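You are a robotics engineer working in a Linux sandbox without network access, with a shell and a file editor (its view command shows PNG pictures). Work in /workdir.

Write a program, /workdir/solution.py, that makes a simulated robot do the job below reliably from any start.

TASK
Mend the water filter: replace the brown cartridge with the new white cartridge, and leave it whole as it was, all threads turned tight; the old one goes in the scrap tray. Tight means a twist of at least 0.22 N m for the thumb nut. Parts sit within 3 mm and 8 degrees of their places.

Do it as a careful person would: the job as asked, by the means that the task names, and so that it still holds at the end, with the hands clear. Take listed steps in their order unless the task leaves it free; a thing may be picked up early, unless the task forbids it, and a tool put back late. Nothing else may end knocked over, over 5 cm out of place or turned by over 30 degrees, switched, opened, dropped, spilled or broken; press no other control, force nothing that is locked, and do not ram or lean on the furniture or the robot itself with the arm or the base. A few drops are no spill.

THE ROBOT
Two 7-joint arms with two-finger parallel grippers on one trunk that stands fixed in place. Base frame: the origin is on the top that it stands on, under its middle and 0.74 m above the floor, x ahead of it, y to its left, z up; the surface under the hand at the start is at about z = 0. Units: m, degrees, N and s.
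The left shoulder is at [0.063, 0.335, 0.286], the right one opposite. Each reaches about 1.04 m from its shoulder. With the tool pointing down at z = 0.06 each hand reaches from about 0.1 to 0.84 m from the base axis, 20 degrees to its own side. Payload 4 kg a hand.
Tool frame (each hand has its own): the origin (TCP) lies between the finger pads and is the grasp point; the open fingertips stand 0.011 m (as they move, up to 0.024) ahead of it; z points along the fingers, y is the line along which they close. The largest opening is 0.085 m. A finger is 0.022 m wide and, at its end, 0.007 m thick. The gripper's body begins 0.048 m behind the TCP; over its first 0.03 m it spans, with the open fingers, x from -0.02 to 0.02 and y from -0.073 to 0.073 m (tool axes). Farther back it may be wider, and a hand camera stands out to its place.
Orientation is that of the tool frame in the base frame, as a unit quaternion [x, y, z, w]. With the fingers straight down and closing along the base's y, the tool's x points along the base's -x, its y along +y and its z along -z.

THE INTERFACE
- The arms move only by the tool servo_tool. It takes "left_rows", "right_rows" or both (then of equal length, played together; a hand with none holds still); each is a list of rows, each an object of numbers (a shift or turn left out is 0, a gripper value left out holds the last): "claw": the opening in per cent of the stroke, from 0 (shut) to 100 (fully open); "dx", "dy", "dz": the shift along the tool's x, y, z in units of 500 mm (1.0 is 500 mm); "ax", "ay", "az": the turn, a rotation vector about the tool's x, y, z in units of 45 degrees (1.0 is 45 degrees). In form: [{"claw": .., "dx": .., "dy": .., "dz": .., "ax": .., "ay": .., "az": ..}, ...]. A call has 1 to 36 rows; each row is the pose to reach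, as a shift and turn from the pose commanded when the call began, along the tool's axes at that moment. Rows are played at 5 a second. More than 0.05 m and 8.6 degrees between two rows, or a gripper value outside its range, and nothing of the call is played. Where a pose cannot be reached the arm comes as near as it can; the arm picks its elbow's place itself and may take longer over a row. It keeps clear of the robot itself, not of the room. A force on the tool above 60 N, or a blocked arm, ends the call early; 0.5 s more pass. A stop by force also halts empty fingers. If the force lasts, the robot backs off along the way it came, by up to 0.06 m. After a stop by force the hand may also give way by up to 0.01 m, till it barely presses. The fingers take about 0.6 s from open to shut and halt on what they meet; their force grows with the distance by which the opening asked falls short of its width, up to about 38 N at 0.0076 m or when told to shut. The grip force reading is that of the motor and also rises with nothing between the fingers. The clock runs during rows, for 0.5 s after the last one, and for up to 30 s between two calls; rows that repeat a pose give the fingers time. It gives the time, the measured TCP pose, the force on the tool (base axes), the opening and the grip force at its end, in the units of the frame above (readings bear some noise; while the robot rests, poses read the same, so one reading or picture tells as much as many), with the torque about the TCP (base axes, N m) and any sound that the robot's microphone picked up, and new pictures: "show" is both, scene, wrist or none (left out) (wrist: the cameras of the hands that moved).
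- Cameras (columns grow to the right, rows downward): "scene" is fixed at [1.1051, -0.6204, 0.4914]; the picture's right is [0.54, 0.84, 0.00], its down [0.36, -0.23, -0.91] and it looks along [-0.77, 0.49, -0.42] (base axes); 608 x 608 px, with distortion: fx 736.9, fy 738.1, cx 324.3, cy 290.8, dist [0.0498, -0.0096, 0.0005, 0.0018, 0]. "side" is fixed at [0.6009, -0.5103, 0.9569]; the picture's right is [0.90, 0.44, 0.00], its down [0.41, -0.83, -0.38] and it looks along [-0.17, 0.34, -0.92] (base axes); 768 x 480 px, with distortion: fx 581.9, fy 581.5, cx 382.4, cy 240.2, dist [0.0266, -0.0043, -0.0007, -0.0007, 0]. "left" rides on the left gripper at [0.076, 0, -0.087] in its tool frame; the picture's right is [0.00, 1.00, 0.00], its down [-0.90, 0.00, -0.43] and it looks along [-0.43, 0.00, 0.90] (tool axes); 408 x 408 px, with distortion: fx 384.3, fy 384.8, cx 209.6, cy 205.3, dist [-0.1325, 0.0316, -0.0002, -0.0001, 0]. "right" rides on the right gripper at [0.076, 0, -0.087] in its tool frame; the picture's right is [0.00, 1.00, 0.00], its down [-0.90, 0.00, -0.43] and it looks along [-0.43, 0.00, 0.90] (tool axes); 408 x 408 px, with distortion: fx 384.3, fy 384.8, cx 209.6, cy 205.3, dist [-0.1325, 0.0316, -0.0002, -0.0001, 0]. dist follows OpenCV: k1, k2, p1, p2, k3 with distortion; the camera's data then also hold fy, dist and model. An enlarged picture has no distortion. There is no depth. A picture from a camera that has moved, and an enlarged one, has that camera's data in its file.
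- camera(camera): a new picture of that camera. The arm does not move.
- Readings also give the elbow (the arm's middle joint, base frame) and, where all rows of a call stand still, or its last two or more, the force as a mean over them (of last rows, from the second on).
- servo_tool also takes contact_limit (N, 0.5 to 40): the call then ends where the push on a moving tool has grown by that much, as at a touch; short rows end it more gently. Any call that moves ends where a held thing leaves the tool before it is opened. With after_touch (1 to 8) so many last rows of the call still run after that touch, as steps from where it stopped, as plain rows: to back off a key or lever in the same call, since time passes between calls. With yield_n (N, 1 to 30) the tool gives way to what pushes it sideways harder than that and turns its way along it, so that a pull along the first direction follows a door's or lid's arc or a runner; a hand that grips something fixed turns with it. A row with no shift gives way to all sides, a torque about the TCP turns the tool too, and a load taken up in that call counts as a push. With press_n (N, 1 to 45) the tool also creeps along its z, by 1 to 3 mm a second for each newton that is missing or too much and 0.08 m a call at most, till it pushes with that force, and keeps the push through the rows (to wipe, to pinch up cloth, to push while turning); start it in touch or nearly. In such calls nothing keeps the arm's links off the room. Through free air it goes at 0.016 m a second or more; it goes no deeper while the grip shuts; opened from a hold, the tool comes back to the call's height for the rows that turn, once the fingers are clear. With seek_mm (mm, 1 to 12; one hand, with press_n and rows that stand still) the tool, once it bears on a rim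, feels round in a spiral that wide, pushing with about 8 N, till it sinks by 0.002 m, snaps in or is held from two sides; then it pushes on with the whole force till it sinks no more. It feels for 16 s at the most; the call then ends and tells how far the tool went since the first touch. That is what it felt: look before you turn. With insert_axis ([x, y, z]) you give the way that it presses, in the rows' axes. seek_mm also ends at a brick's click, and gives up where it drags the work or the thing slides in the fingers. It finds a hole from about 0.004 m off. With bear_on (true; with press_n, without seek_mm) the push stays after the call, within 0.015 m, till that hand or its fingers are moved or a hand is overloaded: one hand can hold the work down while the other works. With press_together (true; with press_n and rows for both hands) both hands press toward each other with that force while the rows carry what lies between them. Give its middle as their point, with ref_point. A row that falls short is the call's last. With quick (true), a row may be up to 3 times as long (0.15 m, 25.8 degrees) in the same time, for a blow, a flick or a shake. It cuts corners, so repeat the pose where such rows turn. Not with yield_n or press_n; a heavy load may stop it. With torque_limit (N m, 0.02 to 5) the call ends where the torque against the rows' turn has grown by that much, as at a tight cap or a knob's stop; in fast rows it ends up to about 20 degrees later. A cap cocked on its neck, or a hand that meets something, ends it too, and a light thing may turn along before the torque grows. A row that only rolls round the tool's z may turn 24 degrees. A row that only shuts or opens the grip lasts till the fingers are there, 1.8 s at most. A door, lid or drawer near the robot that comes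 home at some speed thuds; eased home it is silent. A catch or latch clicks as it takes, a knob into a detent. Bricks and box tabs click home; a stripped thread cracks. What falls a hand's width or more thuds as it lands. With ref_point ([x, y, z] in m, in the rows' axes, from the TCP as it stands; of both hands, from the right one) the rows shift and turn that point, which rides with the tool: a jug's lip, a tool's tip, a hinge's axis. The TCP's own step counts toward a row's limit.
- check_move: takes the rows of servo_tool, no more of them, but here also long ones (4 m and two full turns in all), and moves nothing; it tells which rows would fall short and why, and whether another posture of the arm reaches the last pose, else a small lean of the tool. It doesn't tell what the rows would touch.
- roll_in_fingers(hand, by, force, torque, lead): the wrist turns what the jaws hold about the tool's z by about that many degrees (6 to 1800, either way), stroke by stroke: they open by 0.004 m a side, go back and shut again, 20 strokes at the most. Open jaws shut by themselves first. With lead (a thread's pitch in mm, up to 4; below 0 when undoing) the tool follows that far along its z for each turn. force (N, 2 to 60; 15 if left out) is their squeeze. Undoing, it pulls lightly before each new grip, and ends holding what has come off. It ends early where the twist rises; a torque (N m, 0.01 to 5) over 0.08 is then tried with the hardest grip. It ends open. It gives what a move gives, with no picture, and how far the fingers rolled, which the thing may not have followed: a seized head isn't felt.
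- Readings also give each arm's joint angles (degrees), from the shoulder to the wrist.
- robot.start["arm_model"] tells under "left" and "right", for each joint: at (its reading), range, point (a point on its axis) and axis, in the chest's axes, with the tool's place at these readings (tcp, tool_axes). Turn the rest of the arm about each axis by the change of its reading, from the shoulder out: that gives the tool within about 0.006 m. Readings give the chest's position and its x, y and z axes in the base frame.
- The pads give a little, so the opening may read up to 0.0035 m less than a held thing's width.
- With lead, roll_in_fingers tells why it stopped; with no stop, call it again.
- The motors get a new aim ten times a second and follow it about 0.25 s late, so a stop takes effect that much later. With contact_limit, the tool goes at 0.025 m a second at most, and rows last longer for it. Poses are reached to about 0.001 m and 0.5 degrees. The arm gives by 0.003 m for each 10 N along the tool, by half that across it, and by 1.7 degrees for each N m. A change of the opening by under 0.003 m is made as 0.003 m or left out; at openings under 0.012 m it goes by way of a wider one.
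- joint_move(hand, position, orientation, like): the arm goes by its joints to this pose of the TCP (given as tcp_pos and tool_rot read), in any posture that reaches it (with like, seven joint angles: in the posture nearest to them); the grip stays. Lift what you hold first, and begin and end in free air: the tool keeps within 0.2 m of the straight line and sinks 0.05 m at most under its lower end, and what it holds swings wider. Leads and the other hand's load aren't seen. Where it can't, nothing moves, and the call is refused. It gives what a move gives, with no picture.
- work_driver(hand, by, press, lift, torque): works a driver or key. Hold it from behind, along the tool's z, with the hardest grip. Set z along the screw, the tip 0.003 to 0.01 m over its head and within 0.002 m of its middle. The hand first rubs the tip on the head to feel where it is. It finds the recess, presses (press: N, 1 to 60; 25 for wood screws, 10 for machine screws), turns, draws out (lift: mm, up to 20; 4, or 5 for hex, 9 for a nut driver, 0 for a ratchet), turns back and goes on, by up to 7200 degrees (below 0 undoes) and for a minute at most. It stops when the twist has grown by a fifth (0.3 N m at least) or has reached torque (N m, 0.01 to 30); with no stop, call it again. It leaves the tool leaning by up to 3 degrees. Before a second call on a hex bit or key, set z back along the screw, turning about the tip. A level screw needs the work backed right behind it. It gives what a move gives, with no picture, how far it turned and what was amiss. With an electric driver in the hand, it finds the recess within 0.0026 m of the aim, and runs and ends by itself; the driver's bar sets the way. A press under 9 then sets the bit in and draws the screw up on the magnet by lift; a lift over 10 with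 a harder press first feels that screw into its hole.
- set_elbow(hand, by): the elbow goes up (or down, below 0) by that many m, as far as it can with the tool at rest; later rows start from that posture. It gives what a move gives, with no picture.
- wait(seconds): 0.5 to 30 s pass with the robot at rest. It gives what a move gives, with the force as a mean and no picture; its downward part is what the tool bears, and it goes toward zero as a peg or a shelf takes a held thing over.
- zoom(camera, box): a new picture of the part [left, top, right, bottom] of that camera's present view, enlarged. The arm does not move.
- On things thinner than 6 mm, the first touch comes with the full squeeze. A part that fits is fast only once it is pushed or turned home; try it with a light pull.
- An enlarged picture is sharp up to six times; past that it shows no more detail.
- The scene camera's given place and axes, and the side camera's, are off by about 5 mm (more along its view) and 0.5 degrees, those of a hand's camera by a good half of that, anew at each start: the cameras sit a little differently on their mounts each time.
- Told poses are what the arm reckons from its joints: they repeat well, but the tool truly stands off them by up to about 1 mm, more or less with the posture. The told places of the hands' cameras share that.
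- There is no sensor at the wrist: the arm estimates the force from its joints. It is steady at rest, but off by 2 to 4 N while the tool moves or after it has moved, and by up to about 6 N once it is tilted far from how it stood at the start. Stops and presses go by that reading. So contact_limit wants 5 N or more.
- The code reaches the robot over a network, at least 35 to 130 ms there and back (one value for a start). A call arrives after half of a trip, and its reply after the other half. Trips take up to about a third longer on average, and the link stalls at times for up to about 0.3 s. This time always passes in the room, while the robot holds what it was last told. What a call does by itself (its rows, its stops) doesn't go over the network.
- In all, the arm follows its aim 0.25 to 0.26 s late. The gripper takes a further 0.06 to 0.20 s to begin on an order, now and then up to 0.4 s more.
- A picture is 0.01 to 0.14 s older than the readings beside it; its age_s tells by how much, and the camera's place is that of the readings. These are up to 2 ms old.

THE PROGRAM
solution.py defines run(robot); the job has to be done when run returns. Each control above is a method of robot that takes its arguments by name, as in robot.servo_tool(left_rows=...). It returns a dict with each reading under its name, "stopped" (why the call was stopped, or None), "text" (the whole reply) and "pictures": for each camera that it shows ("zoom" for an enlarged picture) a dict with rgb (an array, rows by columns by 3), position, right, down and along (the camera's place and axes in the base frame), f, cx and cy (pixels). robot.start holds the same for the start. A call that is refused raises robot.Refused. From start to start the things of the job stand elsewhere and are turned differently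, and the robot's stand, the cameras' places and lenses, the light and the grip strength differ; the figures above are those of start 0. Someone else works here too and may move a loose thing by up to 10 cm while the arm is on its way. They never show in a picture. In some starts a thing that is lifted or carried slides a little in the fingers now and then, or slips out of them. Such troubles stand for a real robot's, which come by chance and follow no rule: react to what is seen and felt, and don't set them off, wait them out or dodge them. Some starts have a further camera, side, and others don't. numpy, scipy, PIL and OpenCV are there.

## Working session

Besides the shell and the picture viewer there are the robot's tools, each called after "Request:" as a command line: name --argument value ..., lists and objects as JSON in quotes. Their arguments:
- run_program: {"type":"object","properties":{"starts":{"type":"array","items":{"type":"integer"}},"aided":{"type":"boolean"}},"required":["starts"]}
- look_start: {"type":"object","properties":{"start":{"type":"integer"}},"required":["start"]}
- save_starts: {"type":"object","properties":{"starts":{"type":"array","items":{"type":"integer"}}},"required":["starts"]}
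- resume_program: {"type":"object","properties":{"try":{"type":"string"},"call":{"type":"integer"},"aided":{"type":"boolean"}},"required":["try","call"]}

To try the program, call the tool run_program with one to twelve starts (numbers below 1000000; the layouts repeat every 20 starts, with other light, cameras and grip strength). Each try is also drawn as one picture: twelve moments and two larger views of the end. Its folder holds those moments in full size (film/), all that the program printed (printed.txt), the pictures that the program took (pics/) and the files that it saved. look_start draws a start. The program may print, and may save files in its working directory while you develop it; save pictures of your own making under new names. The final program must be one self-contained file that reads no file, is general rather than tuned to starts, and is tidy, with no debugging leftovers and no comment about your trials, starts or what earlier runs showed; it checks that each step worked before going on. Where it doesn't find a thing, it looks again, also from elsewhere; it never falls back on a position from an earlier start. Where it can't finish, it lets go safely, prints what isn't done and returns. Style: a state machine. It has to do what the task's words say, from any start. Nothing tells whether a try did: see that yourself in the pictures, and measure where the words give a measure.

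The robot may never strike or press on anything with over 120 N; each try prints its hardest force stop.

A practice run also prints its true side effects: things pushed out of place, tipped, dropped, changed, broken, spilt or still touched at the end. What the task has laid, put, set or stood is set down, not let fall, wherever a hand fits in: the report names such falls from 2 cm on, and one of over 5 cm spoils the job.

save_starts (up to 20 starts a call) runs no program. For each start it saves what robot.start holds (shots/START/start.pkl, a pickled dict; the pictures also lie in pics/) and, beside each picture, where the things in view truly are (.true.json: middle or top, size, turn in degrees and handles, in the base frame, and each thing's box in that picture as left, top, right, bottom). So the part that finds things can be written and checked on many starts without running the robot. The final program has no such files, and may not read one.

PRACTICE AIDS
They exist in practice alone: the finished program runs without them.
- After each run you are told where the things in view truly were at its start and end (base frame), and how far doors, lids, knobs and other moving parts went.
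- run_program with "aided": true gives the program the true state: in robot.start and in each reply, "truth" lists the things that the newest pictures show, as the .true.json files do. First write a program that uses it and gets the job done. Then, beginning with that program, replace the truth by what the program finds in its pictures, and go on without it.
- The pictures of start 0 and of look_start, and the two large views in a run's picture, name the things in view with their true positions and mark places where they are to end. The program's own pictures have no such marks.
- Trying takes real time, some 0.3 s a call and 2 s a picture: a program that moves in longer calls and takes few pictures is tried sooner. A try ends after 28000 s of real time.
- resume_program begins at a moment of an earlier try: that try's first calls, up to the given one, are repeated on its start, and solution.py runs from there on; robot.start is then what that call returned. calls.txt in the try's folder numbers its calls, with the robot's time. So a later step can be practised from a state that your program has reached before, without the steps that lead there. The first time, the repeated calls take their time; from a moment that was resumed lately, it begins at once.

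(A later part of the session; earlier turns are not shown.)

```bash
cd /workdir && ls && wc -l src/* && cat mk.sh f.sh ed.py resume.py && cat src/a_model.py src/b_vision.py
```

```text
dev.py
e1.py
e2.py
e3.py
e4.py
e5.py
e6.py
e7.py
ed.py
f.sh
lib.py
m4.npy
mk.sh
mont.py
ov.py
pics
resume.py
runs
shots
solution.py
src
src_v1
start0
t1.py
t10.py
t11.py
t12.py
t13.py
t14.py
t2.py
t3.py
t4.py
t5.py
t6.py
t7.py
t8.py
t9.py
vis.py
x1.py
x_resume.py
  230 src/a_model.py
  312 src/b_vision.py
  198 src/c_arm.py
  175 src/d_table.py
  624 src/e_job.py
   87 src/z_log.py
 1626 total
#!/bin/bash
# development build: sources + hooks
cd /workdir; cat src/[a-x]_*.py "$@" src/z_log.py > solution.py; python3 -c "import solution"
f () 
{ 
    grep -v -E "^(left_|right_|seek time| #|option|touch|chest)" runs/$1/notes.txt | sed -e 's/stopped in row \([0-9]*\) (right hand): the force on the tool changed.*got/STOP\1/' -e 's/stopped in row . (right hand)://' | cut -c1-150
}
def sub(path, old, new, count=1):
    path='/workdir/src/'+path
    s=open(path).read()
    assert old in s, (path, old[:70])
    open(path,'w').write(s.replace(old,new,count))
def between(path, start, end, new):
    path='/workdir/src/'+path
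    s=open(path).read()
    i=s.index(start); j=s.index(end,i+1) if end else len(s)
    open(path,'w').write(s[:i]+new+s[j:])
# usage: resume.py run_dir call  -> writes x_resume.py
import sys,pickle
f=open(f'runs/{sys.argv[1]}/states.pkl','rb')
while True:
    s=pickle.load(f)
    if s[0]==int(sys.argv[2]): break
open('x_resume.py','w').write(f'\nRESUME = {s!r}\n'); print(s[:2])
"""Replace the cartridge of a counter-top water filter, with the right arm.

The filter is a stack on a threaded rod: cartridge, sealing collar, housing, thumb nut.
The program takes the stack apart, stands the old cartridge in the scrap tray, builds the
stack up again round the new one and tightens the nut. Every part is a body of revolution,
so the hand camera finds it by fitting its outline to the edges in the picture.
"""
import contextlib
import itertools
from dataclasses import dataclass
from enum import Enum, auto
from functools import cached_property
from typing import NamedTuple

import cv2
import numpy as np
from scipy.spatial.transform import Rotation

UP = np.array([0.0, 0.0, 1.0])


# ------------------------------------------------------------------ the things of the job

class Drum(NamedTuple):
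    """A cylinder on a part's axis. `edges` names those to look for: top, bottom, sides."""
    radius: float
    low: float
    high: float
    edges: str
    kind: str = "solid"         # solid, clear (hides nothing) or bore
    face: str = None            # colour of its ends
    wall: str = None            # colour of its side
    bevel: float = 0.0005       # how far off its edges may seem to lie


class Pose(NamedTuple):
    """The middle of a part's foot, and the direction from there to its top."""
    foot: np.ndarray
    axis: np.ndarray


@dataclass(frozen=True)
class Part:
    name: str
    shape: tuple
    radius: float
    height: float
    seat: float = 0.0           # height of its foot over the table when it is fitted
    neck: float = 0.0           # the length at its foot that is too slim for the fingers
    reversible: bool = False    # both ends are alike


def cartridge(name, wall):
    shape = (Drum(0.02, 0, 0.076, "tbs", face="white", wall=wall), Drum(0.0047, 0, 0.076, "tb", "bore"))
    return Part(name, shape, 0.02, 0.076, 0.022, reversible=True)


OLD = cartridge("brown cartridge", "brown")
NEW = cartridge("white cartridge", "pale")
COLLAR = Part("sealing collar",
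              (Drum(0.018, 0, 0.014, "tbs", face="blue", wall="blue"), Drum(0.0045, 0, 0.014, "tb", "bore")),
              0.018, 0.014, 0.098, reversible=True)
HOUSING = Part("housing",
               (Drum(0.029, 0.09, 0.095, "tb", face="blue"), Drum(0.005, 0.09, 0.095, "tb", "bore"),
                Drum(0.029, 0, 0.09, "bs", "clear")),
               0.029, 0.095, 0.022)
NUT = Part("thumb nut",
           (Drum(0.0168, 0.005, 0.019, "tbs", face="black", wall="black"), Drum(0.011, 0, 0.005, "bs")),
           0.0168, 0.019, 0.117, neck=0.003)

ROD_TOP = 0.1295
ROD_TIP = (Drum(0.003, ROD_TOP - 0.001, ROD_TOP, "t", "clear"), Drum(0.004, 0.119, ROD_TOP - 0.001, "ts"))
BASE_RIM = (Drum(0.065, 0.003, 0.02, "t", bevel=0.0014),)
BASE_RADIUS, BASE_TOP = 0.065, 0.022
SPOUT_REACH, SPOUT_TOP = 0.108, 0.078
PITCH = 0.00125
TRAY_FLOOR, TRAY_RIM = 0.004, 0.03
BOARD_TOP = 0.01
LEAFLET_TOP = 0.27


def assembly(stack, nut_rise=0.0):
    """The filter's base with these parts on its rod, as one body."""
    shape = list(BASE_RIM if NUT in stack else BASE_RIM + ROD_TIP)
    for part in stack:
        seat = part.seat + nut_rise * (part == NUT)
        shape += [d._replace(low=d.low + seat, high=d.high + seat,
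                             edges=d.edges if part == stack[-1] or (part, d.kind) == (HOUSING, "solid") else "")
                  for d in part.shape]
    return Part("filter", tuple(shape), BASE_RADIUS, NUT.seat + NUT.height)


# ------------------------------------------------------------------ geometry

def unit(v):
    return v / np.maximum(np.linalg.norm(v, axis=-1, keepdims=True), 1e-9)


def heading(degrees):
    return np.array([np.cos(np.radians(degrees)), np.sin(np.radians(degrees)), 0.0])


def bearing(v):
    return np.degrees(np.arctan2(v[1], v[0]))


def turn(axis, degrees):
    return Rotation.from_rotvec(np.asarray(axis, float) * degrees, degrees=True).as_matrix()


def angle_between(a, b):
    return np.degrees(np.arccos(np.clip(a @ b, -1, 1)))


def angle_of(rotation):
    return np.degrees(Rotation.from_matrix(rotation).magnitude())


def on_table(point):
    return np.array([point[0], point[1], 0.0])


def ramp(x, zero, one):
    return np.clip((x - zero) / (one - zero), 0, 1)


def middle(part, pose):
    return pose.foot + pose.axis * part.height / 2


def depth_below_middle(part, axis):
    """How far under its middle a part reaches."""
    return abs(axis[2]) * part.height / 2 + part.radius * np.sqrt(max(0.0, 1 - axis[2] ** 2))


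def underside(part, pose):
    return middle(part, pose)[2] - depth_below_middle(part, pose.axis)


def resting(part, place, axis):
    """The pose of a part that rests with its middle over `place`."""
    return Pose(place + UP * depth_below_middle(part, axis) - axis * part.height / 2, axis)


def to_tool(pose, tcp, axes):
    return Pose(axes.T @ (pose.foot - tcp), axes.T @ pose.axis)


def from_tool(pose, tcp, axes):
    return Pose(tcp + axes @ pose.foot, axes @ pose.axis)


def cross_axes(axis):
    u = unit(np.cross([0.3, 0.9, 0.31], axis))
    return u, np.cross(axis, u)


def surface_points(marks, pose):
    """Points and tangents for rows of (drum, radius, angle, height, runs along the axis)."""
    u, v = cross_axes(pose.axis)
    cos, sin = np.cos(marks[:, 2:3]), np.sin(marks[:, 2:3])
    points = pose.foot + marks[:, 1:2] * (cos * u + sin * v) + marks[:, 3:4] * pose.axis
    return points, np.where(marks[:, 4:5] > 0, pose.axis, cos * v - sin * u)


def hidden(points, eye, shape, pose, own=None):
    """Which points lie behind a solid drum of this shape (other than their own)."""
    result = np.zeros(len(points), bool)
    solids = [(i, d) for i, d in enumerate(shape) if d.kind == "solid"]
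    if own is not None and len(solids) == 1 and len(shape) <= 2:
        return result
    ray = points + (0.2 * np.linspace(0.05, 1, 70) ** 2)[:, None, None] * unit(eye - points) - pose.foot
    height = ray @ pose.axis
    radius = np.sqrt(np.maximum((ray ** 2).sum(-1) - height ** 2, 0))
    for i, drum in solids:
        inside = (radius < drum.radius + 0.0005) & (height > drum.low + 0.0001) & (height < drum.high + 0.0002)
        result |= inside.any(0) & (True if own is None else own != i)
    return result


def eye_in_part(eye, pose):
    """The eye's distance from a part's axis, angle round it and height along it."""
    u, v = cross_axes(pose.axis)
    e = eye - pose.foot
    return np.hypot(e @ u, e @ v), np.arctan2(e @ v, e @ u), e @ pose.axis


def outline(shape, pose, eye, spacing):
    """Marks along the edges of a shape that are seen from `eye`."""
    distance, toward, level = eye_in_part(eye, pose)
    marks = []
    for i, drum in enumerate(shape):
        near_side = np.arccos(min(1.0, drum.radius / max(distance, 1e-6)))
        angles = np.linspace(-np.pi, np.pi, max(14, int(2 * np.pi * drum.radius / spacing)), endpoint=False)
        for letter, height, faces_eye in (("b", drum.low, level < drum.low), ("t", drum.high, level > drum.high)):
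            if letter in drum.edges and (faces_eye or drum.kind != "bore"):
                marks += [(i, drum.radius, toward + a, height, 0) for a in angles if faces_eye or abs(a) < near_side]
        if "s" in drum.edges and near_side > 0:
            marks += [(i, drum.radius, toward + side * near_side, height, 1) for side in (-1, 1)
                      for height in np.arange(drum.low + spacing / 2, drum.high, 1.5 * spacing)]
    marks = np.array(marks).reshape(-1, 5)
    return marks[~hidden(surface_points(marks, pose)[0], eye, shape, pose, marks[:, 0])]


def patches(shape, pose, eye):
    """(colour, points) for the coloured surfaces of a shape that are seen from `eye`."""
    distance, toward, level = eye_in_part(eye, pose)
    for i, drum in enumerate(shape):
        found = []
        if drum.face and drum.edges and not drum.low - 0.2 * distance < level < drum.high + 0.2 * distance:
            height = drum.high if level > drum.high else drum.low
            colour = "pale" if drum.face == "white" and abs(pose.axis[2]) < 0.5 else drum.face
            found.append((colour, [(i, 0.75 * drum.radius, a, height, 0) for a in np.arange(12) * np.pi / 6]))
        facing = (distance - drum.radius) / np.hypot(distance, level)
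        if drum.wall and drum.edges and facing > max(0.12, 0.008 / (drum.high - drum.low)):
            colour = "white" if drum.wall == "pale" and abs(pose.axis[2]) < 0.5 else drum.wall
            found.append((colour, [(i, drum.radius, toward + a, drum.low + share * (drum.high - drum.low), 0)
                                   for a in (-0.5, 0, 0.5) for share in (0.3, 0.5, 0.7)]))
        for colour, marks in found:
            points = surface_points(np.array(marks), pose)[0]
            points = points[~hidden(points, eye, shape, pose, np.full(len(points), i))]
            if len(points):
                yield colour, points


def fingertip(gap):
    """How far the fingertips stand ahead of the TCP at this opening."""
    return float(np.interp(gap, [0, 0.034, 0.058, 0.085], [0.024, 0.023, 0.019, 0.011]))


# ------------------------------------------------------------------ pictures

class Camera:
    """The hand camera at one moment. `mount` corrects its told place (shift, turn)."""

    def __init__(self, data, mount):
        self.data = data
        self.remount(mount)

    def remount(self, mount):
        told = np.array([self.data[key] for key in ("right", "down", "along")], float).T
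        self.eye = np.asarray(self.data["position"]) + told @ mount[:3]
        self.axes = told @ Rotation.from_rotvec(mount[3:]).as_matrix()

    def project(self, points):
        local = (points - self.eye) @ self.axes
        flat = local[..., :2] / np.maximum(local[..., 2:], 1e-3)
        if self.data.get("dist") is not None:
            r2 = np.minimum((flat ** 2).sum(-1, keepdims=True), 1.5)
            flat = flat * (1 + self.data["dist"][0] * r2 + self.data["dist"][1] * r2 ** 2)
        return flat * [self.data["f"], self.data.get("fy") or self.data["f"]] + [self.data["cx"], self.data["cy"]]

    def pixels_per_metre(self, point):
        return self.data["f"] / max((point - self.eye) @ self.axes[:, 2], 0.03)


class View(Camera):
    """A picture of the hand camera, with the hand (TCP, axes, opening) and load that hide a part of it."""

    def __init__(self, data, mount, hand, load=None, wood_tint=None):
        super().__init__(data, mount)
        self.hand, self.load, self.known_tint = hand, load, wood_tint
        self.smooth = cv2.GaussianBlur(np.asarray(data["rgb"], np.float32), (0, 0), 1.0)
        log = np.log(self.smooth + 25)
        self.tone = np.dstack([log.mean(2), 2 * (log[..., 2] - log[..., 0]), 2 * (log[..., 1] - log[..., 0])])

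    @cached_property
    def tints(self):
        """Brightness, blue against red, and green against red."""
        log = np.log(self.smooth + 10)
        return self.smooth.mean(2), log[..., 2] - log[..., 0], log[..., 1] - log[..., 0]

    @cached_property
    def wood_tint(self):
        light, blue, green = self.tints
        wood = (light > 110) & (blue < -0.1) & (blue > -0.8) & (green > 0.65 * blue)
        if self.known_tint is not None or not wood.any():
            return self.known_tint or -0.35
        return float(np.median(blue[wood]))

    @cached_property
    def colours(self):
        """For each colour name, how well each pixel fits it (0 to 1)."""
        light, blue, green = self.tints
        wood = self.wood_tint
        reddish = ramp(green - 0.65 * blue, -0.05, -0.15) * ramp(green, -0.25, -0.4)
        return {
            "blue": ramp(blue, 0.1, 0.35),
            "black": ramp(light, 125, 85) * ramp(abs(blue + 0.1), 0.55, 0.35),
            "white": ramp(blue, 1.15 * wood, 0.7 * wood) * ramp(blue, 0.25, 0.15) * ramp(light, 55, 80),
            "pale": ramp(blue, -0.9, -0.7) * ramp(blue, 0.35, 0.2) * ramp(light, 35, 55),
            "brown": ramp(blue, wood - 0.15, wood - 0.35) * ramp(light, 150, 120),
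            "red": reddish,
            "paper": ramp(blue, 0.65 * wood, 0.5 * wood) * ramp(blue, 0.2, 0.12) * ramp(light, 90, 110),
            "wood": (ramp(blue, 0.35 * wood, 0.5 * wood) * ramp(blue, -1.05, -0.95)
                     * ramp(light, 35, 50) * (1 - reddish)),
        }

    @cached_property
    def plain_wood(self):
        """Wood with no sharp edge on it."""
        steep = np.linalg.norm(np.dstack(np.gradient(self.tone, axis=(0, 1))), axis=2) > 0.07
        return (self.colours["wood"] * ~steep).astype(np.float32)

    def edge_maps(self, slack):
        """For eight directions: is there an edge across that direction within `slack` pixels?"""
        down, right = np.gradient(self.tone, axis=(0, 1))
        slopes = [np.linalg.norm(np.cos(a) * right + np.sin(a) * down, axis=2) for a in np.arange(8) * np.pi / 8]
        disc = cv2.getStructuringElement(cv2.MORPH_ELLIPSE, (2 * slack + 1, 2 * slack + 1))
        return np.array([cv2.dilate(ramp(slopes[i] - slopes[(i + 4) % 8], 0.008, 0.04).astype(np.float32), disc)
                         for i in range(8)])

    @staticmethod
    def sample(image, pixels):
        flat = pixels.reshape(-1, 2).astype(np.float32)
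        padded = np.vstack([flat, np.zeros((512 - len(flat) % 512, 2), np.float32)]).reshape(-1, 512, 2)
        values = cv2.remap(image, padded, None, cv2.INTER_LINEAR, borderMode=cv2.BORDER_REPLICATE)
        return values.reshape(padded.size // 2, -1)[:len(flat)].reshape(pixels.shape[:-1] + image.shape[2:])

    def sees(self, points):
        """Which points (n by 3) lie in the picture, and behind neither a finger nor the load."""
        pixels = self.project(points)
        rows, columns = self.smooth.shape[:2]
        seen = (pixels > 3).all(-1) & (pixels < [columns - 4, rows - 4]).all(-1)
        tcp, axes, gap = self.hand
        eye, local = (self.eye - tcp) @ axes, (points - tcp) @ axes
        for x in (0.013, 0.0, -0.013):
            share = np.clip((x - eye[0]) / np.minimum(local[:, 0] - eye[0], -1e-6), 0, 1)
            at = eye + share[:, None] * (local - eye)
            seen &= ~((abs(at[:, 1]) > gap / 2 - 0.0015) & (abs(at[:, 0]) < 0.0135)
                      & (at[:, 2] < fingertip(gap) + 0.002))
        if self.load:
            part, pose = self.load
            for height in np.linspace(0, part.height, 12):
                to_disc = pose.foot + height * pose.axis - self.eye
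                ray = unit(points - self.eye)
                with np.errstate(divide="ignore", invalid="ignore"):
                    at = ray * ((to_disc @ pose.axis) / (ray @ pose.axis))[:, None]
                    seen &= ~(np.linalg.norm(at - to_disc, axis=1) < part.radius + 0.003)
        return seen

    def edges(self, shape, pose, spacing=0.0015):
        """The marks of a shape's outline that are in sight, their pixels and their normals."""
        marks = outline(shape, pose, self.eye, spacing)
        points, tangents = surface_points(marks, pose)
        seen = self.sees(points)
        pixels = self.project(points[seen])
        along = unit(self.project(points[seen] + 1e-4 * tangents[seen]) - pixels)
        return marks[seen], pixels, along[:, ::-1] * [-1, 1]

    def contrast(self, pixels, normals):
        return np.linalg.norm(self.sample(self.tone, pixels + normals) - self.sample(self.tone, pixels - normals),
                              axis=-1)

    def best_shift(self, pixels, normals, reach):
        """The shift of an outline, up to `reach` pixels, that lays most of it on edges."""
        steps = np.linspace(-reach, reach, 2 * int(min(reach / 1.5, 22) + 1) + 1)
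        shifts = np.stack(np.meshgrid(steps, steps), -1).reshape(-1, 2)
        some = slice(None, None, max(1, len(pixels) // 120))
        width = max(1.0, 0.75 * (steps[1] - steps[0]))
        score = np.minimum(self.contrast(pixels[some] + shifts[:, None], width * normals[some]), 0.3).sum(1)
        return shifts[score.argmax()]

    def nearest_edges(self, pixels, normals, reach):
        """For each pixel the best edge along its normal, and how distinct that is (0 to 1).

        The edge is chosen by contrast, but placed by plain brightness, which favours neither side.
        """
        steps = np.arange(-np.ceil(reach) - 2, np.ceil(reach) + 2.1, 0.5)
        line, across = pixels[:, None] + steps[:, None] * normals[:, None], normals[:, None]
        contrast = self.contrast(line, across)
        slope = np.linalg.norm(self.sample(self.smooth, line + across) - self.sample(self.smooth, line - across), axis=-1)
        inner, row = steps[1:-1], np.arange(len(pixels))
        peaks = (contrast[:, 1:-1] >= contrast[:, :-2]) & (contrast[:, 1:-1] > contrast[:, 2:])
        chosen = (peaks * np.sqrt(contrast[:, 1:-1]) * np.exp(-0.5 * (inner / reach) ** 2)).argmax(1)
        best = (slope[:, 1:-1] * (abs(inner - inner[chosen, None]) <= 1.5)).argmax(1)
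        before, top, after = (slope[row, best + i] for i in range(3))
        offset = inner[best] + np.clip(0.25 * (before - after) / np.minimum(before - 2 * top + after, -1e-6), -0.25, 0.25)
        return pixels + offset[:, None] * normals, peaks[row, chosen] * ramp(contrast[row, chosen + 1], 0.025, 0.1)

    def colour_match(self, shape, pose):
        """How well the worst fitting surface of a shape has its colour here (0 to 1)."""
        matches = [self.sample(self.colours[colour], self.project(points[seen])).mean()
                   for colour, points in patches(shape, pose, self.eye)
                   for seen in [self.sees(points)] if seen.sum() > 2]
        return float(min(matches, default=1.0))


class Fit(NamedTuple):
    pose: Pose
    values: np.ndarray
    edges: float                # the share of the outline that lies on edges
    colour: float

    @property
    def score(self):
        return self.edges * (0.4 + 0.6 * self.colour)

    @property
    def good(self):
        return self.edges > 0.5 and self.colour > 0.35


def fit_outline(views, shape, pose_of, spreads, search=0.0):
    """Fit a shape to the edges in the views.

    `pose_of` turns a vector of small changes into the shape's pose; `spreads` tells how large each
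    change may well be, and `search` how far (m) from the unchanged pose the shape may lie.
    """
    spreads = np.asarray(spreads, float)
    values = np.zeros(len(spreads))
    for step, reach in enumerate((0.002, 0.0015, 0.001, 0.0007, 0.0005, 0.0005)):
        pose, matches = pose_of(values), []
        for view in views:
            scale = view.pixels_per_metre(pose.foot + pose.axis * shape[0].high)
            marks, pixels, normals = view.edges(shape, pose, max(0.0012, 2.5 / scale))
            if len(marks) < 16:
                return Fit(pose, values, 0.0, 0.0)
            if step == 0 and search:
                pixels = pixels + view.best_shift(pixels, normals, search * scale)
            targets, weights = view.nearest_edges(pixels, normals, max(reach * scale, 1.5))
            bevels = np.array([drum.bevel for drum in shape])[marks[:, :1].astype(int)]
            matches.append((view, marks, targets, normals / np.maximum(bevels * scale, 0.9), weights))

        def misses(trial):
            moved = pose_of(trial)
            return np.concatenate([((view.project(surface_points(marks, moved)[0]) - targets) * across).sum(1)
                                   for view, marks, targets, across, _ in matches])

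        distinct = np.concatenate([match[-1] for match in matches])
        now = misses(values)
        slopes = np.stack([(misses(values + 0.01 * change) - now) / 0.01 for change in np.diag(spreads)], 1)
        change = np.zeros(len(spreads))
        for round_ in range(5):
            weights = distinct if step == round_ == 0 else distinct / (1 + 2 * (now + slopes @ change) ** 2)
            change = np.linalg.solve(slopes.T @ (weights[:, None] * slopes) + 2 * np.eye(len(spreads)),
                                     -slopes.T @ (weights * now) - 2 * values / spreads)
        values = values + change * spreads
    share = float((distinct * (abs(misses(values)) < 1)).mean())
    pose = pose_of(values)
    return Fit(pose, values, share, max(view.colour_match(shape, pose) for view in views))


def fit_resting(view, shape, pose, search, height_spread=0.003):
    """Fit a shape that stands or lies near `pose`: it may be shifted, and turned about the vertical."""
    pivot = pose.axis * max(drum.high for drum in shape) / 2

    def pose_of(values):
        swing = turn(UP, values[3])
        return Pose(pose.foot + values[:3] + pivot - swing @ pivot, swing @ pose.axis)

    return fit_outline([view], shape, pose_of, [0.02, 0.02, height_spread, 15], search)


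def fit_loose(view, part, pose):
    """Fit a part that rests near `pose`, on the table or on anything flat that lies on it."""
    free = fit_resting(view, part.shape, pose, 0.008, 0.01)
    found = underside(part, free.pose)
    level = min((0.0, TRAY_FLOOR, BOARD_TOP, BASE_TOP), key=lambda level: abs(level - found))
    if abs(level - found) > 0.003:
        return free
    sight = free.pose.foot - view.eye
    return fit_resting(view, part.shape, Pose(free.pose.foot + sight * (level - found) / sight[2], free.pose.axis),
                       0.0, 0.0005)


def fit_held(view, part, expected):
    """Fit the part in the fingers, where it may have slid or swung. The pose is in the tool's axes."""
    tcp, axes, gap = view.hand
    pivot = (fingertip(gap) - 0.008) * UP

    def in_tool(values):
        swing = turn([0, 1, 0], values[3]) @ turn([1, 0, 0], values[4])
        return Pose(pivot + swing @ (expected.foot - pivot) + values[:3], swing @ expected.axis)

    fits = []
    for slide, swing in itertools.product((0, 0.007, 0.014), (0, -12, 12, -25, 25)):
        start = np.array([*(-slide * axes[2] * [1, 0, 1]), swing, 0])
        fit = fit_outline([view], part.shape, lambda values: from_tool(in_tool(start + values), tcp, axes),
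                          [0.005, 0.0007, 0.005, 8, 0.7], 0.005)
        fits.append(fit._replace(pose=in_tool(start + fit.values)))
        if fit.edges > 0.85:
            break
    return max(fits, key=lambda fit: fit.edges)


def fit_mount(views, shape, site):
    """Fit an upright shape's place together with the error of the camera's mount."""
    def pose_of(values):
        for view in views:
            view.remount(values[3:])
        return Pose(site + values[:3], UP)

    return fit_outline(views, shape, pose_of, [0.01, 0.01, 0.0005] + [0.003] * 3 + [0.006] * 3, 0.01)


def resting_axes(part, may_lie):
    """The ways in which a part can rest on a level surface."""
    if not may_lie:
        return [UP]
    around = 180 if part.reversible else 360
    lying = [heading(a) for a in np.arange(0, around, 10 if part.height > 0.05 else 20)]
    return [UP] + ([] if part.reversible else [-UP]) + lying


def detect(view, part, places, may_lie=True):
    """Search the places (points on a surface) for a part; the fits come best first."""
    places = places[view.sees(places + UP * min(part.height / 2, part.radius))]
    if not len(places):
        return []
    scale = view.pixels_per_metre(places.mean(0) + UP * part.height / 2)
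    maps = view.edge_maps(max(1, round(0.003 * scale)))
    last = np.array(maps.shape[:0:-1]) - 1
    cells = np.unique(np.floor(places[:, :2] / 0.06), axis=0, return_inverse=True)[1].ravel()
    guesses = []
    for cell, axis in itertools.product(range(cells.max() + 1), resting_axes(part, may_lie)):
        spots = places[cells == cell]
        pose = resting(part, spots.mean(0), axis)
        shifts = (spots - spots.mean(0))[:, None]
        colour = np.ones(len(spots))
        for name, points in patches(part.shape, pose, view.eye):
            colour = np.minimum(colour, view.sample(view.colours[name], view.project(points + shifts)).mean(1))
        likely = colour > 0.3
        if not likely.any():
            continue
        marks, _, normals = view.edges(part.shape, pose, max(0.003, part.radius / 8))
        if len(marks) < 16:
            continue
        pixels = np.clip(view.project(surface_points(marks, pose)[0] + shifts[likely]).round(), 0, last).astype(int)
        direction = np.round(np.arctan2(normals[:, 1], normals[:, 0]) / (np.pi / 8)).astype(int) % 8
        scores = maps[direction, pixels[..., 1], pixels[..., 0]].mean(1) * (0.5 + 0.5 * colour[likely])
        guesses.append((scores.max(), resting(part, spots[likely][scores.argmax()], axis)))
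    guesses.sort(key=lambda guess: -guess[0])
    tried = []
    for _, pose in guesses:
        alike = [p for p in tried if np.linalg.norm(middle(part, p) - middle(part, pose)) < 0.02
                 and angle_between(p.axis, pose.axis) < 25]
        if not alike and len(tried) < 10:
            tried.append(pose)
    return sorted((fit_resting(view, part.shape, pose, 0.004, 0.002) for pose in tried), key=lambda fit: -fit.score)
```

```bash
cd /workdir && cat src/c_arm.py src/d_table.py
```

```text
# ------------------------------------------------------------------ the arm

SHOULDER = np.array([0.06, -0.33, 0.286])
WRIST_BEHIND_TCP = 0.31
REACH = (0.25, 0.718)           # of the wrist, from the shoulder
STROKE = 0.085
IDLE_PLACE = np.array([0.45, 0.3, 0.42])    # for the left hand
EASY_PLACE = np.array([0.62, -0.22, 0.34])  # for the right hand to change its posture


class Setback(Exception):
    """A step did not go as meant."""


def hand_axes(yaw, tilt=0.0):
    """The tool pointing down with its camera toward `yaw`; `tilt` leans the fingers that way."""
    return turn(UP, yaw) @ turn([0, 1, 0], -tilt) @ np.diag([1.0, -1.0, -1.0])


def outward(point):
    return bearing(point - SHOULDER)


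def wrist_from_shoulder(tcp, axes):
    return tcp - WRIST_BEHIND_TCP * axes[:, 2] - SHOULDER


def within_reach(tcp, axes):
    return REACH[0] < np.linalg.norm(wrist_from_shoulder(tcp, axes)) < REACH[1]


def drawn_into_reach(tcp, axes):
    """The nearest place at the same height that is not too far away for the arm."""
    wrist = wrist_from_shoulder(tcp, axes)
    spare = np.sqrt(max(REACH[1] ** 2 - wrist[2] ** 2, 0)) - np.linalg.norm(wrist[:2])
    return tcp + min(spare, 0) * unit(on_table(wrist))


def wrapped(degrees):
    return (degrees + 180) % 360 - 180


def row(shift=(0, 0, 0), spin=(0, 0, 0), gap=None):
    """A row of servo_tool from a shift (m) and turn (degrees) in the tool's axes, and an opening (m)."""
    values = dict(zip(("dx", "dy", "dz", "ax", "ay", "az"), [*np.divide(shift, 0.5), *np.divide(spin, 45)]))
    if gap is not None:
        values["claw"] = np.clip(100 * gap / STROKE, 0, 100)
    return {key: float(value) for key, value in values.items()}


class Arm:
    """One arm. `tcp` and `axes` are the pose that it was last told to take."""

    def __init__(self, robot, side):
        self.robot, self.side, self.reply = robot, side, robot.start
        self.tcp, self.axes = self.measured()

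    def read(self, name):
        return np.array(self.reply[f"{self.side}_{name}"])

    def measured(self):
        return self.read("tcp_pos"), Rotation.from_quat(self.read("tool_rot")).as_matrix()

    @property
    def gap(self):
        return float(self.read("grip_width"))

    @property
    def wound_up(self):
        """Whether a joint that turns about its link is near its end, or the shoulder is bent over backward."""
        joints = self.read("joint angles")
        stretched = np.linalg.norm(wrist_from_shoulder(self.tcp, self.axes)[:2]) > 0.35
        return abs(joints[::2]).max() > 168 or (stretched and joints[1] < 0)

    def follow(self, reply):
        """Take the pose from the reply to a call that went its own way. Returns why it stopped, if it did."""
        self.reply = reply
        self.tcp, self.axes = self.measured()
        return reply["stopped"]

    def play(self, rows, **options):
        """Play rows and follow the pose. Returns why they were not played to the end, if they were not."""
        reply = self.reply = self.robot.servo_tool(**{f"{self.side}_rows": rows}, **options)
        if reply["stopped"] or "press_n" in options:
            return self.follow(reply)
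        last = np.array(list(rows[-1].values()))
        self.tcp = self.tcp + self.axes @ last[:3] * 0.5
        self.axes = self.axes @ Rotation.from_rotvec(last[3:6] * 45, degrees=True).as_matrix()
        at, facing = self.measured()
        if np.linalg.norm(at - self.tcp) > 0.008 or angle_of(facing.T @ self.axes) > 5:
            self.follow(reply)
            return "the arm fell short of its aim" if "out of reach" in reply["text"] else None
        return None

    def rows_through(self, poses, gap=None):
        return [row(self.axes.T @ (tcp - self.tcp), Rotation.from_matrix(self.axes.T @ axes).as_rotvec(degrees=True),
                    gap) for tcp, axes in poses]

    def rows_to(self, tcp, axes, step, gap=None):
        spin = Rotation.from_matrix(self.axes.T @ axes).as_rotvec(degrees=True)
        count = int(np.clip(np.ceil(max(np.linalg.norm(tcp - self.tcp) / step, np.linalg.norm(spin) / 7)), 1, 34))
        return [row(self.axes.T @ (tcp - self.tcp) * i / count, spin * i / count, gap) for i in range(1, count + 1)]

    def can_follow(self, poses):
        return "every row is in reach" in self.robot.check_move(**{f"{self.side}_rows": self.rows_through(poses)})["text"]

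    def move(self, tcp, axes=None, step=0.035, gap=None, rest=False):
        """Go straight to a pose through free air; with `rest`, come fully to rest there."""
        rows = self.rows_to(tcp, self.axes if axes is None else axes, step, gap)
        stopped = self.play(rows + rows[-1:] * (2 if rest else 0))
        if stopped:
            raise Setback(stopped)

    def align(self, tcp, axes):
        """Go to a pose, and correct what the readings then lack of it."""
        self.move(tcp, axes, step=0.015, rest=True)
        for _ in range(2):
            at, facing = self.measured()
            if np.linalg.norm(at - tcp) < 0.00035 and angle_of(facing.T @ axes) < 0.3:
                break
            self.tcp, self.axes = at, facing
            self.move(tcp, axes, rest=True)

    def feel(self, tcp, step=0.002, limit=6):
        """Go slowly toward a point and stop at a touch. Tells whether there was one."""
        stopped = self.play(self.rows_to(tcp, self.axes, step), contact_limit=limit)
        if stopped and "as much as was asked" not in stopped:
            raise Setback(stopped)
        return bool(stopped)

    def set_gap(self, gap):
        self.play([row(gap=gap)])

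    def roll(self, degrees, rate=20, gap=None, **options):
        """Turn about the tool's z, counter-clockwise from above; first set the opening, if one is given."""
        count = int(np.ceil(abs(degrees) / rate))
        rows = [row(spin=(0, 0, -degrees * i / count), gap=gap) for i in range(gap is None, count + 1)]
        return self.play(rows, **options)

    def screw(self, degrees, torque):
        """Turn what is between the fingers clockwise along its thread. Tells whether the twist rose to `torque`."""
        stopped = self.follow(self.robot.roll_in_fingers(hand=self.side, by=degrees, force=38, torque=torque,
                                                         lead=1000 * PITCH))
        note("screw", degrees, [line for line in self.reply["text"].splitlines() if "roll" in line])
        if stopped and "torque asked for" not in stopped:
            raise Setback(stopped)
        return bool(stopped)

    def swing_joints(self, tcp, axes, like):
        if self.follow(self.robot.joint_move(hand=self.side, position=tcp.tolist(), like=[float(q) for q in like],
                                             orientation=Rotation.from_matrix(axes).as_quat().tolist())):
            raise Setback(self.reply["stopped"])

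    def unwind(self):
        """Rise over everything, and go by the joints into an easy posture, if there is a way to it."""
        over = drawn_into_reach(on_table(self.tcp) + max(self.tcp[2], EASY_PLACE[2]) * UP, self.axes)
        self.play(self.rows_to(over, self.axes, 0.035))
        yaw = outward(EASY_PLACE)
        note("unwind", self.read("joint angles"))
        with contextlib.suppress(self.robot.Refused):
            self.swing_joints(EASY_PLACE, hand_axes(yaw), [yaw, 25, 0, 70, 0, 85, 0])
        note("unwound", self.read("joint angles"))

    def roll_wrist(self, degrees):
        """Turn the last joint alone (counter-clockwise from above, with the tool pointing down)."""
        like = self.read("joint angles") + [0, 0, 0, 0, 0, 0, degrees]
        self.swing_joints(self.tcp, turn(UP, degrees) @ self.axes, like)


class Eye:
    """The camera on an arm's hand. Its place is reckoned from the arm's readings, so that both share one frame."""

    def __init__(self, arm):
        self.arm, self.mount, self.wood_tint = arm, np.zeros(6), None
        self.lens = arm.robot.start["pictures"][arm.side]
        told, (tcp, axes) = Camera(self.lens, self.mount), arm.measured()
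        self.offset, self.attitude = axes.T @ (told.eye - tcp), axes.T @ told.axes

    def viewpoint(self, point, distance, axes):
        """Where the TCP is when the camera looks at a point from that distance."""
        return point - axes @ (self.offset + distance * self.attitude[:, 2])

    def look(self, point=None, radius=None, load=None):
        """A picture; enlarged to `radius` (m) round `point` if given. `load` is (part, pose in the tool)."""
        tcp, axes = self.arm.measured()
        place = dict(zip(("right", "down", "along"), (axes @ self.attitude).T), position=tcp + axes @ self.offset)
        camera, size = Camera({**self.lens, **place}, self.mount), self.lens["rgb"].shape[0]
        half = size / 2 if point is None else max(radius * camera.pixels_per_metre(point), size / 10)
        if half < 0.45 * size:
            centre = np.clip(camera.project(point), half, size - half)
            box = [int(value) for value in (*(centre - half), *(centre + half))]
            data = self.arm.robot.zoom(camera=self.arm.side, box=box)["pictures"]["zoom"]
        else:
            data = self.arm.robot.camera(camera=self.arm.side)["pictures"][self.arm.side]
        load = load and (load[0], from_tool(load[1], tcp, axes))
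        return View({**data, **place}, self.mount, (tcp, axes, self.arm.gap), load, self.wood_tint)


# ------------------------------------------------------------------ the table, and ways to take and put things

SLANTS = (0, 20, 30, 60, -30, 90, -90, 150, -120)


class Table:
    """Maps of the table top: where bare wood, the red tray, paper and free air at the spout's height were seen."""
    CELL = 0.004

    def __init__(self):
        xs, ys = np.arange(0.04, 1.04, self.CELL), np.arange(-0.56, 0.24, self.CELL)
        self.grid = np.stack(np.meshgrid(xs, ys, 0.0, indexing="ij"), -1)[:, :, 0]
        self.maps = {name: np.zeros(self.grid.shape[:2], bool) for name in ("wood", "tray", "paper", "air")}

    def note(self, view, replace=False):
        """Add what a picture shows; with `replace`, in place of what was known there."""
        points = self.grid.reshape(-1, 3)
        for name, image, levels, margin in (("wood", view.plain_wood, [0], 0), ("paper", view.colours["paper"], [0], 0),
                                            ("tray", view.colours["red"], [TRAY_FLOOR, TRAY_RIM], 0),
                                            ("air", view.plain_wood, [SPOUT_TOP - 0.005], 0.01)):
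            known = self.maps[name]
            seen = np.all([view.sees(points + z * UP) for z in levels], 0).reshape(known.shape)
            shown = np.all([view.sample(image, view.project(self.grid + z * UP)) > 0.5 for z in levels], 0)
            shown = self.depth_in(shown & seen) > margin
            known[seen] = shown[seen] if replace else shown[seen] | known[seen]

    def depth_in(self, region):
        """For each cell, how far inside a region it lies."""
        framed = np.pad(region, 1).astype(np.uint8)
        return cv2.distanceTransform(framed, cv2.DIST_L2, 5)[1:-1, 1:-1] * self.CELL

    def grown(self, region, by):
        return cv2.distanceTransform((~region).astype(np.uint8), cv2.DIST_L2, 5) * self.CELL <= by

    def at(self, values, points):
        cells = np.round((points[..., :2] - self.grid[0, 0, :2]) / self.CELL).astype(int)
        cells = np.clip(cells, 0, np.array(values.shape) - 1)
        return values[cells[..., 0], cells[..., 1]]

    def distance_to(self, start, end=None):
        """For each cell, its distance from a point, or from a line between two, seen from above."""
        offset = self.grid - on_table(start)
        line = np.zeros(3) if end is None else on_table(end - start)
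        share = np.clip(offset @ line / max(line @ line, 1e-9), 0, 1)
        return np.linalg.norm(offset - share[..., None] * line, axis=-1)

    def largest(self, region):
        count, labels = cv2.connectedComponents(region.astype(np.uint8))
        return region if count < 2 else labels == 1 + np.bincount(labels[region] - 1).argmax()

    def extent(self):
        """The table top, with what stands in the midst of it."""
        wood = self.grown(self.largest(self.depth_in(self.maps["wood"]) > 0.012), 0.012)
        return wood | self.grown(self.maps["tray"], 0.02) | ~self.grown(~self.grown(wood, 0.1), 0.1)

    def in_tray(self, part, pose):
        tray = ~self.grown(~self.grown(self.largest(self.maps["tray"]), 0.05), 0.05)
        return bool(self.at(tray, middle(part, pose))) and underside(part, pose) < TRAY_RIM / 2

    def best_spots(self, merits):
        """(cost, place) for the best places on a map of merits, spread over all that has merit."""
        spacing, spots = max(0.012, self.CELL * np.sqrt(np.isfinite(merits).sum()) / 6), []
        while len(spots) < 12 and np.isfinite(merits).any():
            cell = np.unravel_index(merits.argmax(), merits.shape)
            spots.append((-merits[cell], self.grid[cell]))
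            merits = np.where(self.distance_to(self.grid[cell]) < spacing, -np.inf, merits)
        return spots

    def heights(self, site, things):
        """How high things stand: the leaflet, the tray, the filter and the loose parts (part, pose)."""
        beyond = ~self.extent()
        paper = self.grown(self.depth_in(self.maps["paper"] & beyond) > 0.008, 0.06)
        heights = np.where(paper, np.minimum(1.6 * self.depth_in(beyond), LEAFLET_TOP), 0.0)
        blocks = [(self.grown(self.maps["tray"], 0.006), TRAY_RIM)]
        if site is not None:
            blocks += [(self.distance_to(site) < BASE_RADIUS + 0.02, BASE_TOP / 2),
                       (self.distance_to(site) < BASE_RADIUS + 0.003, BASE_TOP),
                       (self.distance_to(site) < HOUSING.radius + 0.008, ROD_TOP + NUT.height)]
            blocks += [(self.distance_to(site, site + SPOUT_REACH * way) < 0.008, SPOUT_TOP)
                       for way in map(heading, range(0, 360, 6)) if not self.at(self.maps["air"], site + 0.082 * way)]
        for part, pose in things:
            blocks.append((self.distance_to(pose.foot, pose.foot + part.height * pose.axis) < part.radius + 0.008,
                           middle(part, pose)[2] + depth_below_middle(part, pose.axis)))
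        for region, top in blocks:
            heights[region] = np.maximum(heights[region], top)
        return heights


def hand_points(gap):
    """Points that fill the fingers, their links, the wrist and the cameras, in the tool's axes."""
    boxes = [((-0.011, 0.011), sorted((side * gap / 2, side * (gap / 2 + 0.008))), (-0.015, fingertip(0)))
             for side in (-1, 1)]
    boxes += [((-0.02, 0.02), (-gap / 2 - 0.03, gap / 2 + 0.03), (-0.08, -0.025)),
              ((-0.045, 0.045), (-0.045, 0.045), (-0.35, -0.08)),
              ((0.045, 0.1), (-0.03, 0.03), (-0.18, -0.075))]
    return np.array([point for box in boxes for point in itertools.product(
        *(np.linspace(low, high, int((high - low) / 0.022) + 2) for low, high in box))])


def open_gap(part):
    return min(2 * part.radius + 0.018, STROKE)


def stand_off(axes):
    """The way from a grasp back to where the hand stops and looks."""
    return 0.02 * UP - 0.05 * axes[:, 2]


def grasp_tcp(part, pose, axes):
    """Where the TCP goes to take a part across its axis, with the fingertips clear of what it stands on."""
    sin, _, cos = axes.T @ pose.axis * [1, 1, -1]
    beyond = min(part.radius - 0.008, 0.012)
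    inset = min(0.016, (part.height - part.neck) / 2)
    corner = beyond * abs(cos) + 0.011 * abs(sin) + 0.002
    if cos > 0.2:
        height = max(part.height - inset, part.neck + corner)
    elif cos < -0.2:
        height = min(part.neck + inset, part.height - corner)
    else:
        height = (part.neck + part.height) / 2
    return pose.foot + height * pose.axis + (beyond - fingertip(2 * part.radius)) * axes[:, 2]


class Option(NamedTuple):
    cost: float
    tcp: np.ndarray
    axes: np.ndarray


def awkwardness(tcp, axes):
    """What it costs to turn and lean the hand away from its easiest attitude."""
    return (0.002 * abs(wrapped(bearing(axes[:, 0]) - outward(tcp))) + 0.003 * angle_between(axes[:, 2], -UP)
            + 0.5 * abs(axes[2, 1]))


def grasp_options(part, pose):
    """Ways to take a resting part, each with the cost of the regrasps that it leaves to do."""
    ends = [pose] + [Pose(pose.foot + part.height * pose.axis, -pose.axis)] * part.reversible
    fingers = hand_points(open_gap(part) - 0.006)
    for end, slant, spin in itertools.product(ends, SLANTS, range(0, 360, 10)):
        closing = turn(end.axis, spin) @ unit(np.cross(end.axis, heading(outward(end.foot)))
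                                              if abs(end.axis[2]) > 0.7 else np.cross(end.axis, UP))
        axes = np.column_stack([np.cross(end.axis, closing), closing, -end.axis]) @ turn([0, 1, 0], slant)
        if axes[2, 2] > -0.49 or axes[2, 0] < -0.51 or abs(axes[2, 1]) > 0.43:
            continue
        tcp = grasp_tcp(part, end, axes)
        lack = (underside(part, end) + 0.0019 - (tcp + fingers @ axes.T)[:, 2].min()) / -axes[2, 2]
        if lack < min(part.radius - 0.012, 0.008):
            regrasps = 0 if slant == 0 else 1 if abs(slant) <= 60 else 2
            yield Option(regrasps + awkwardness(tcp, axes), tcp - max(lack, 0) * axes[:, 2], axes)


def slant_of(held):
    """The angle, about the closing line, between a held part's axis and the hand's."""
    return np.degrees(np.arctan2(held.axis[0], -held.axis[2]))


def squared(axes, held, axis):
    """The hand's attitude nearest to `axes` that points a held part along `axis`."""
    now = axes @ held.axis
    return turn(unit(np.cross(now, axis)), angle_between(now, axis)) @ axes


def placing_options(part, held, spots, may_lie):
    """Ways to set a held part down: upright, all but upright, or lying. `spots` are (cost, place)."""
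    ways = [(0, 0), (1, -8)] + [(3, -90), (3, 90)] * may_lie
    for (spot_cost, spot), (way_cost, lean), yaw in itertools.product(spots, ways, range(-120, 121, 30)):
        tilt = wrapped(slant_of(held) + lean)
        if -42 < tilt < 72:
            axis = -hand_axes(outward(spot) + yaw, lean)[:, 2]
            axes = squared(hand_axes(outward(spot) + yaw, tilt), held, axis)
            tcp = resting(part, spot, axis).foot - axes @ held.foot
            yield Option(spot_cost + way_cost + awkwardness(tcp, axes), tcp, axes)
```

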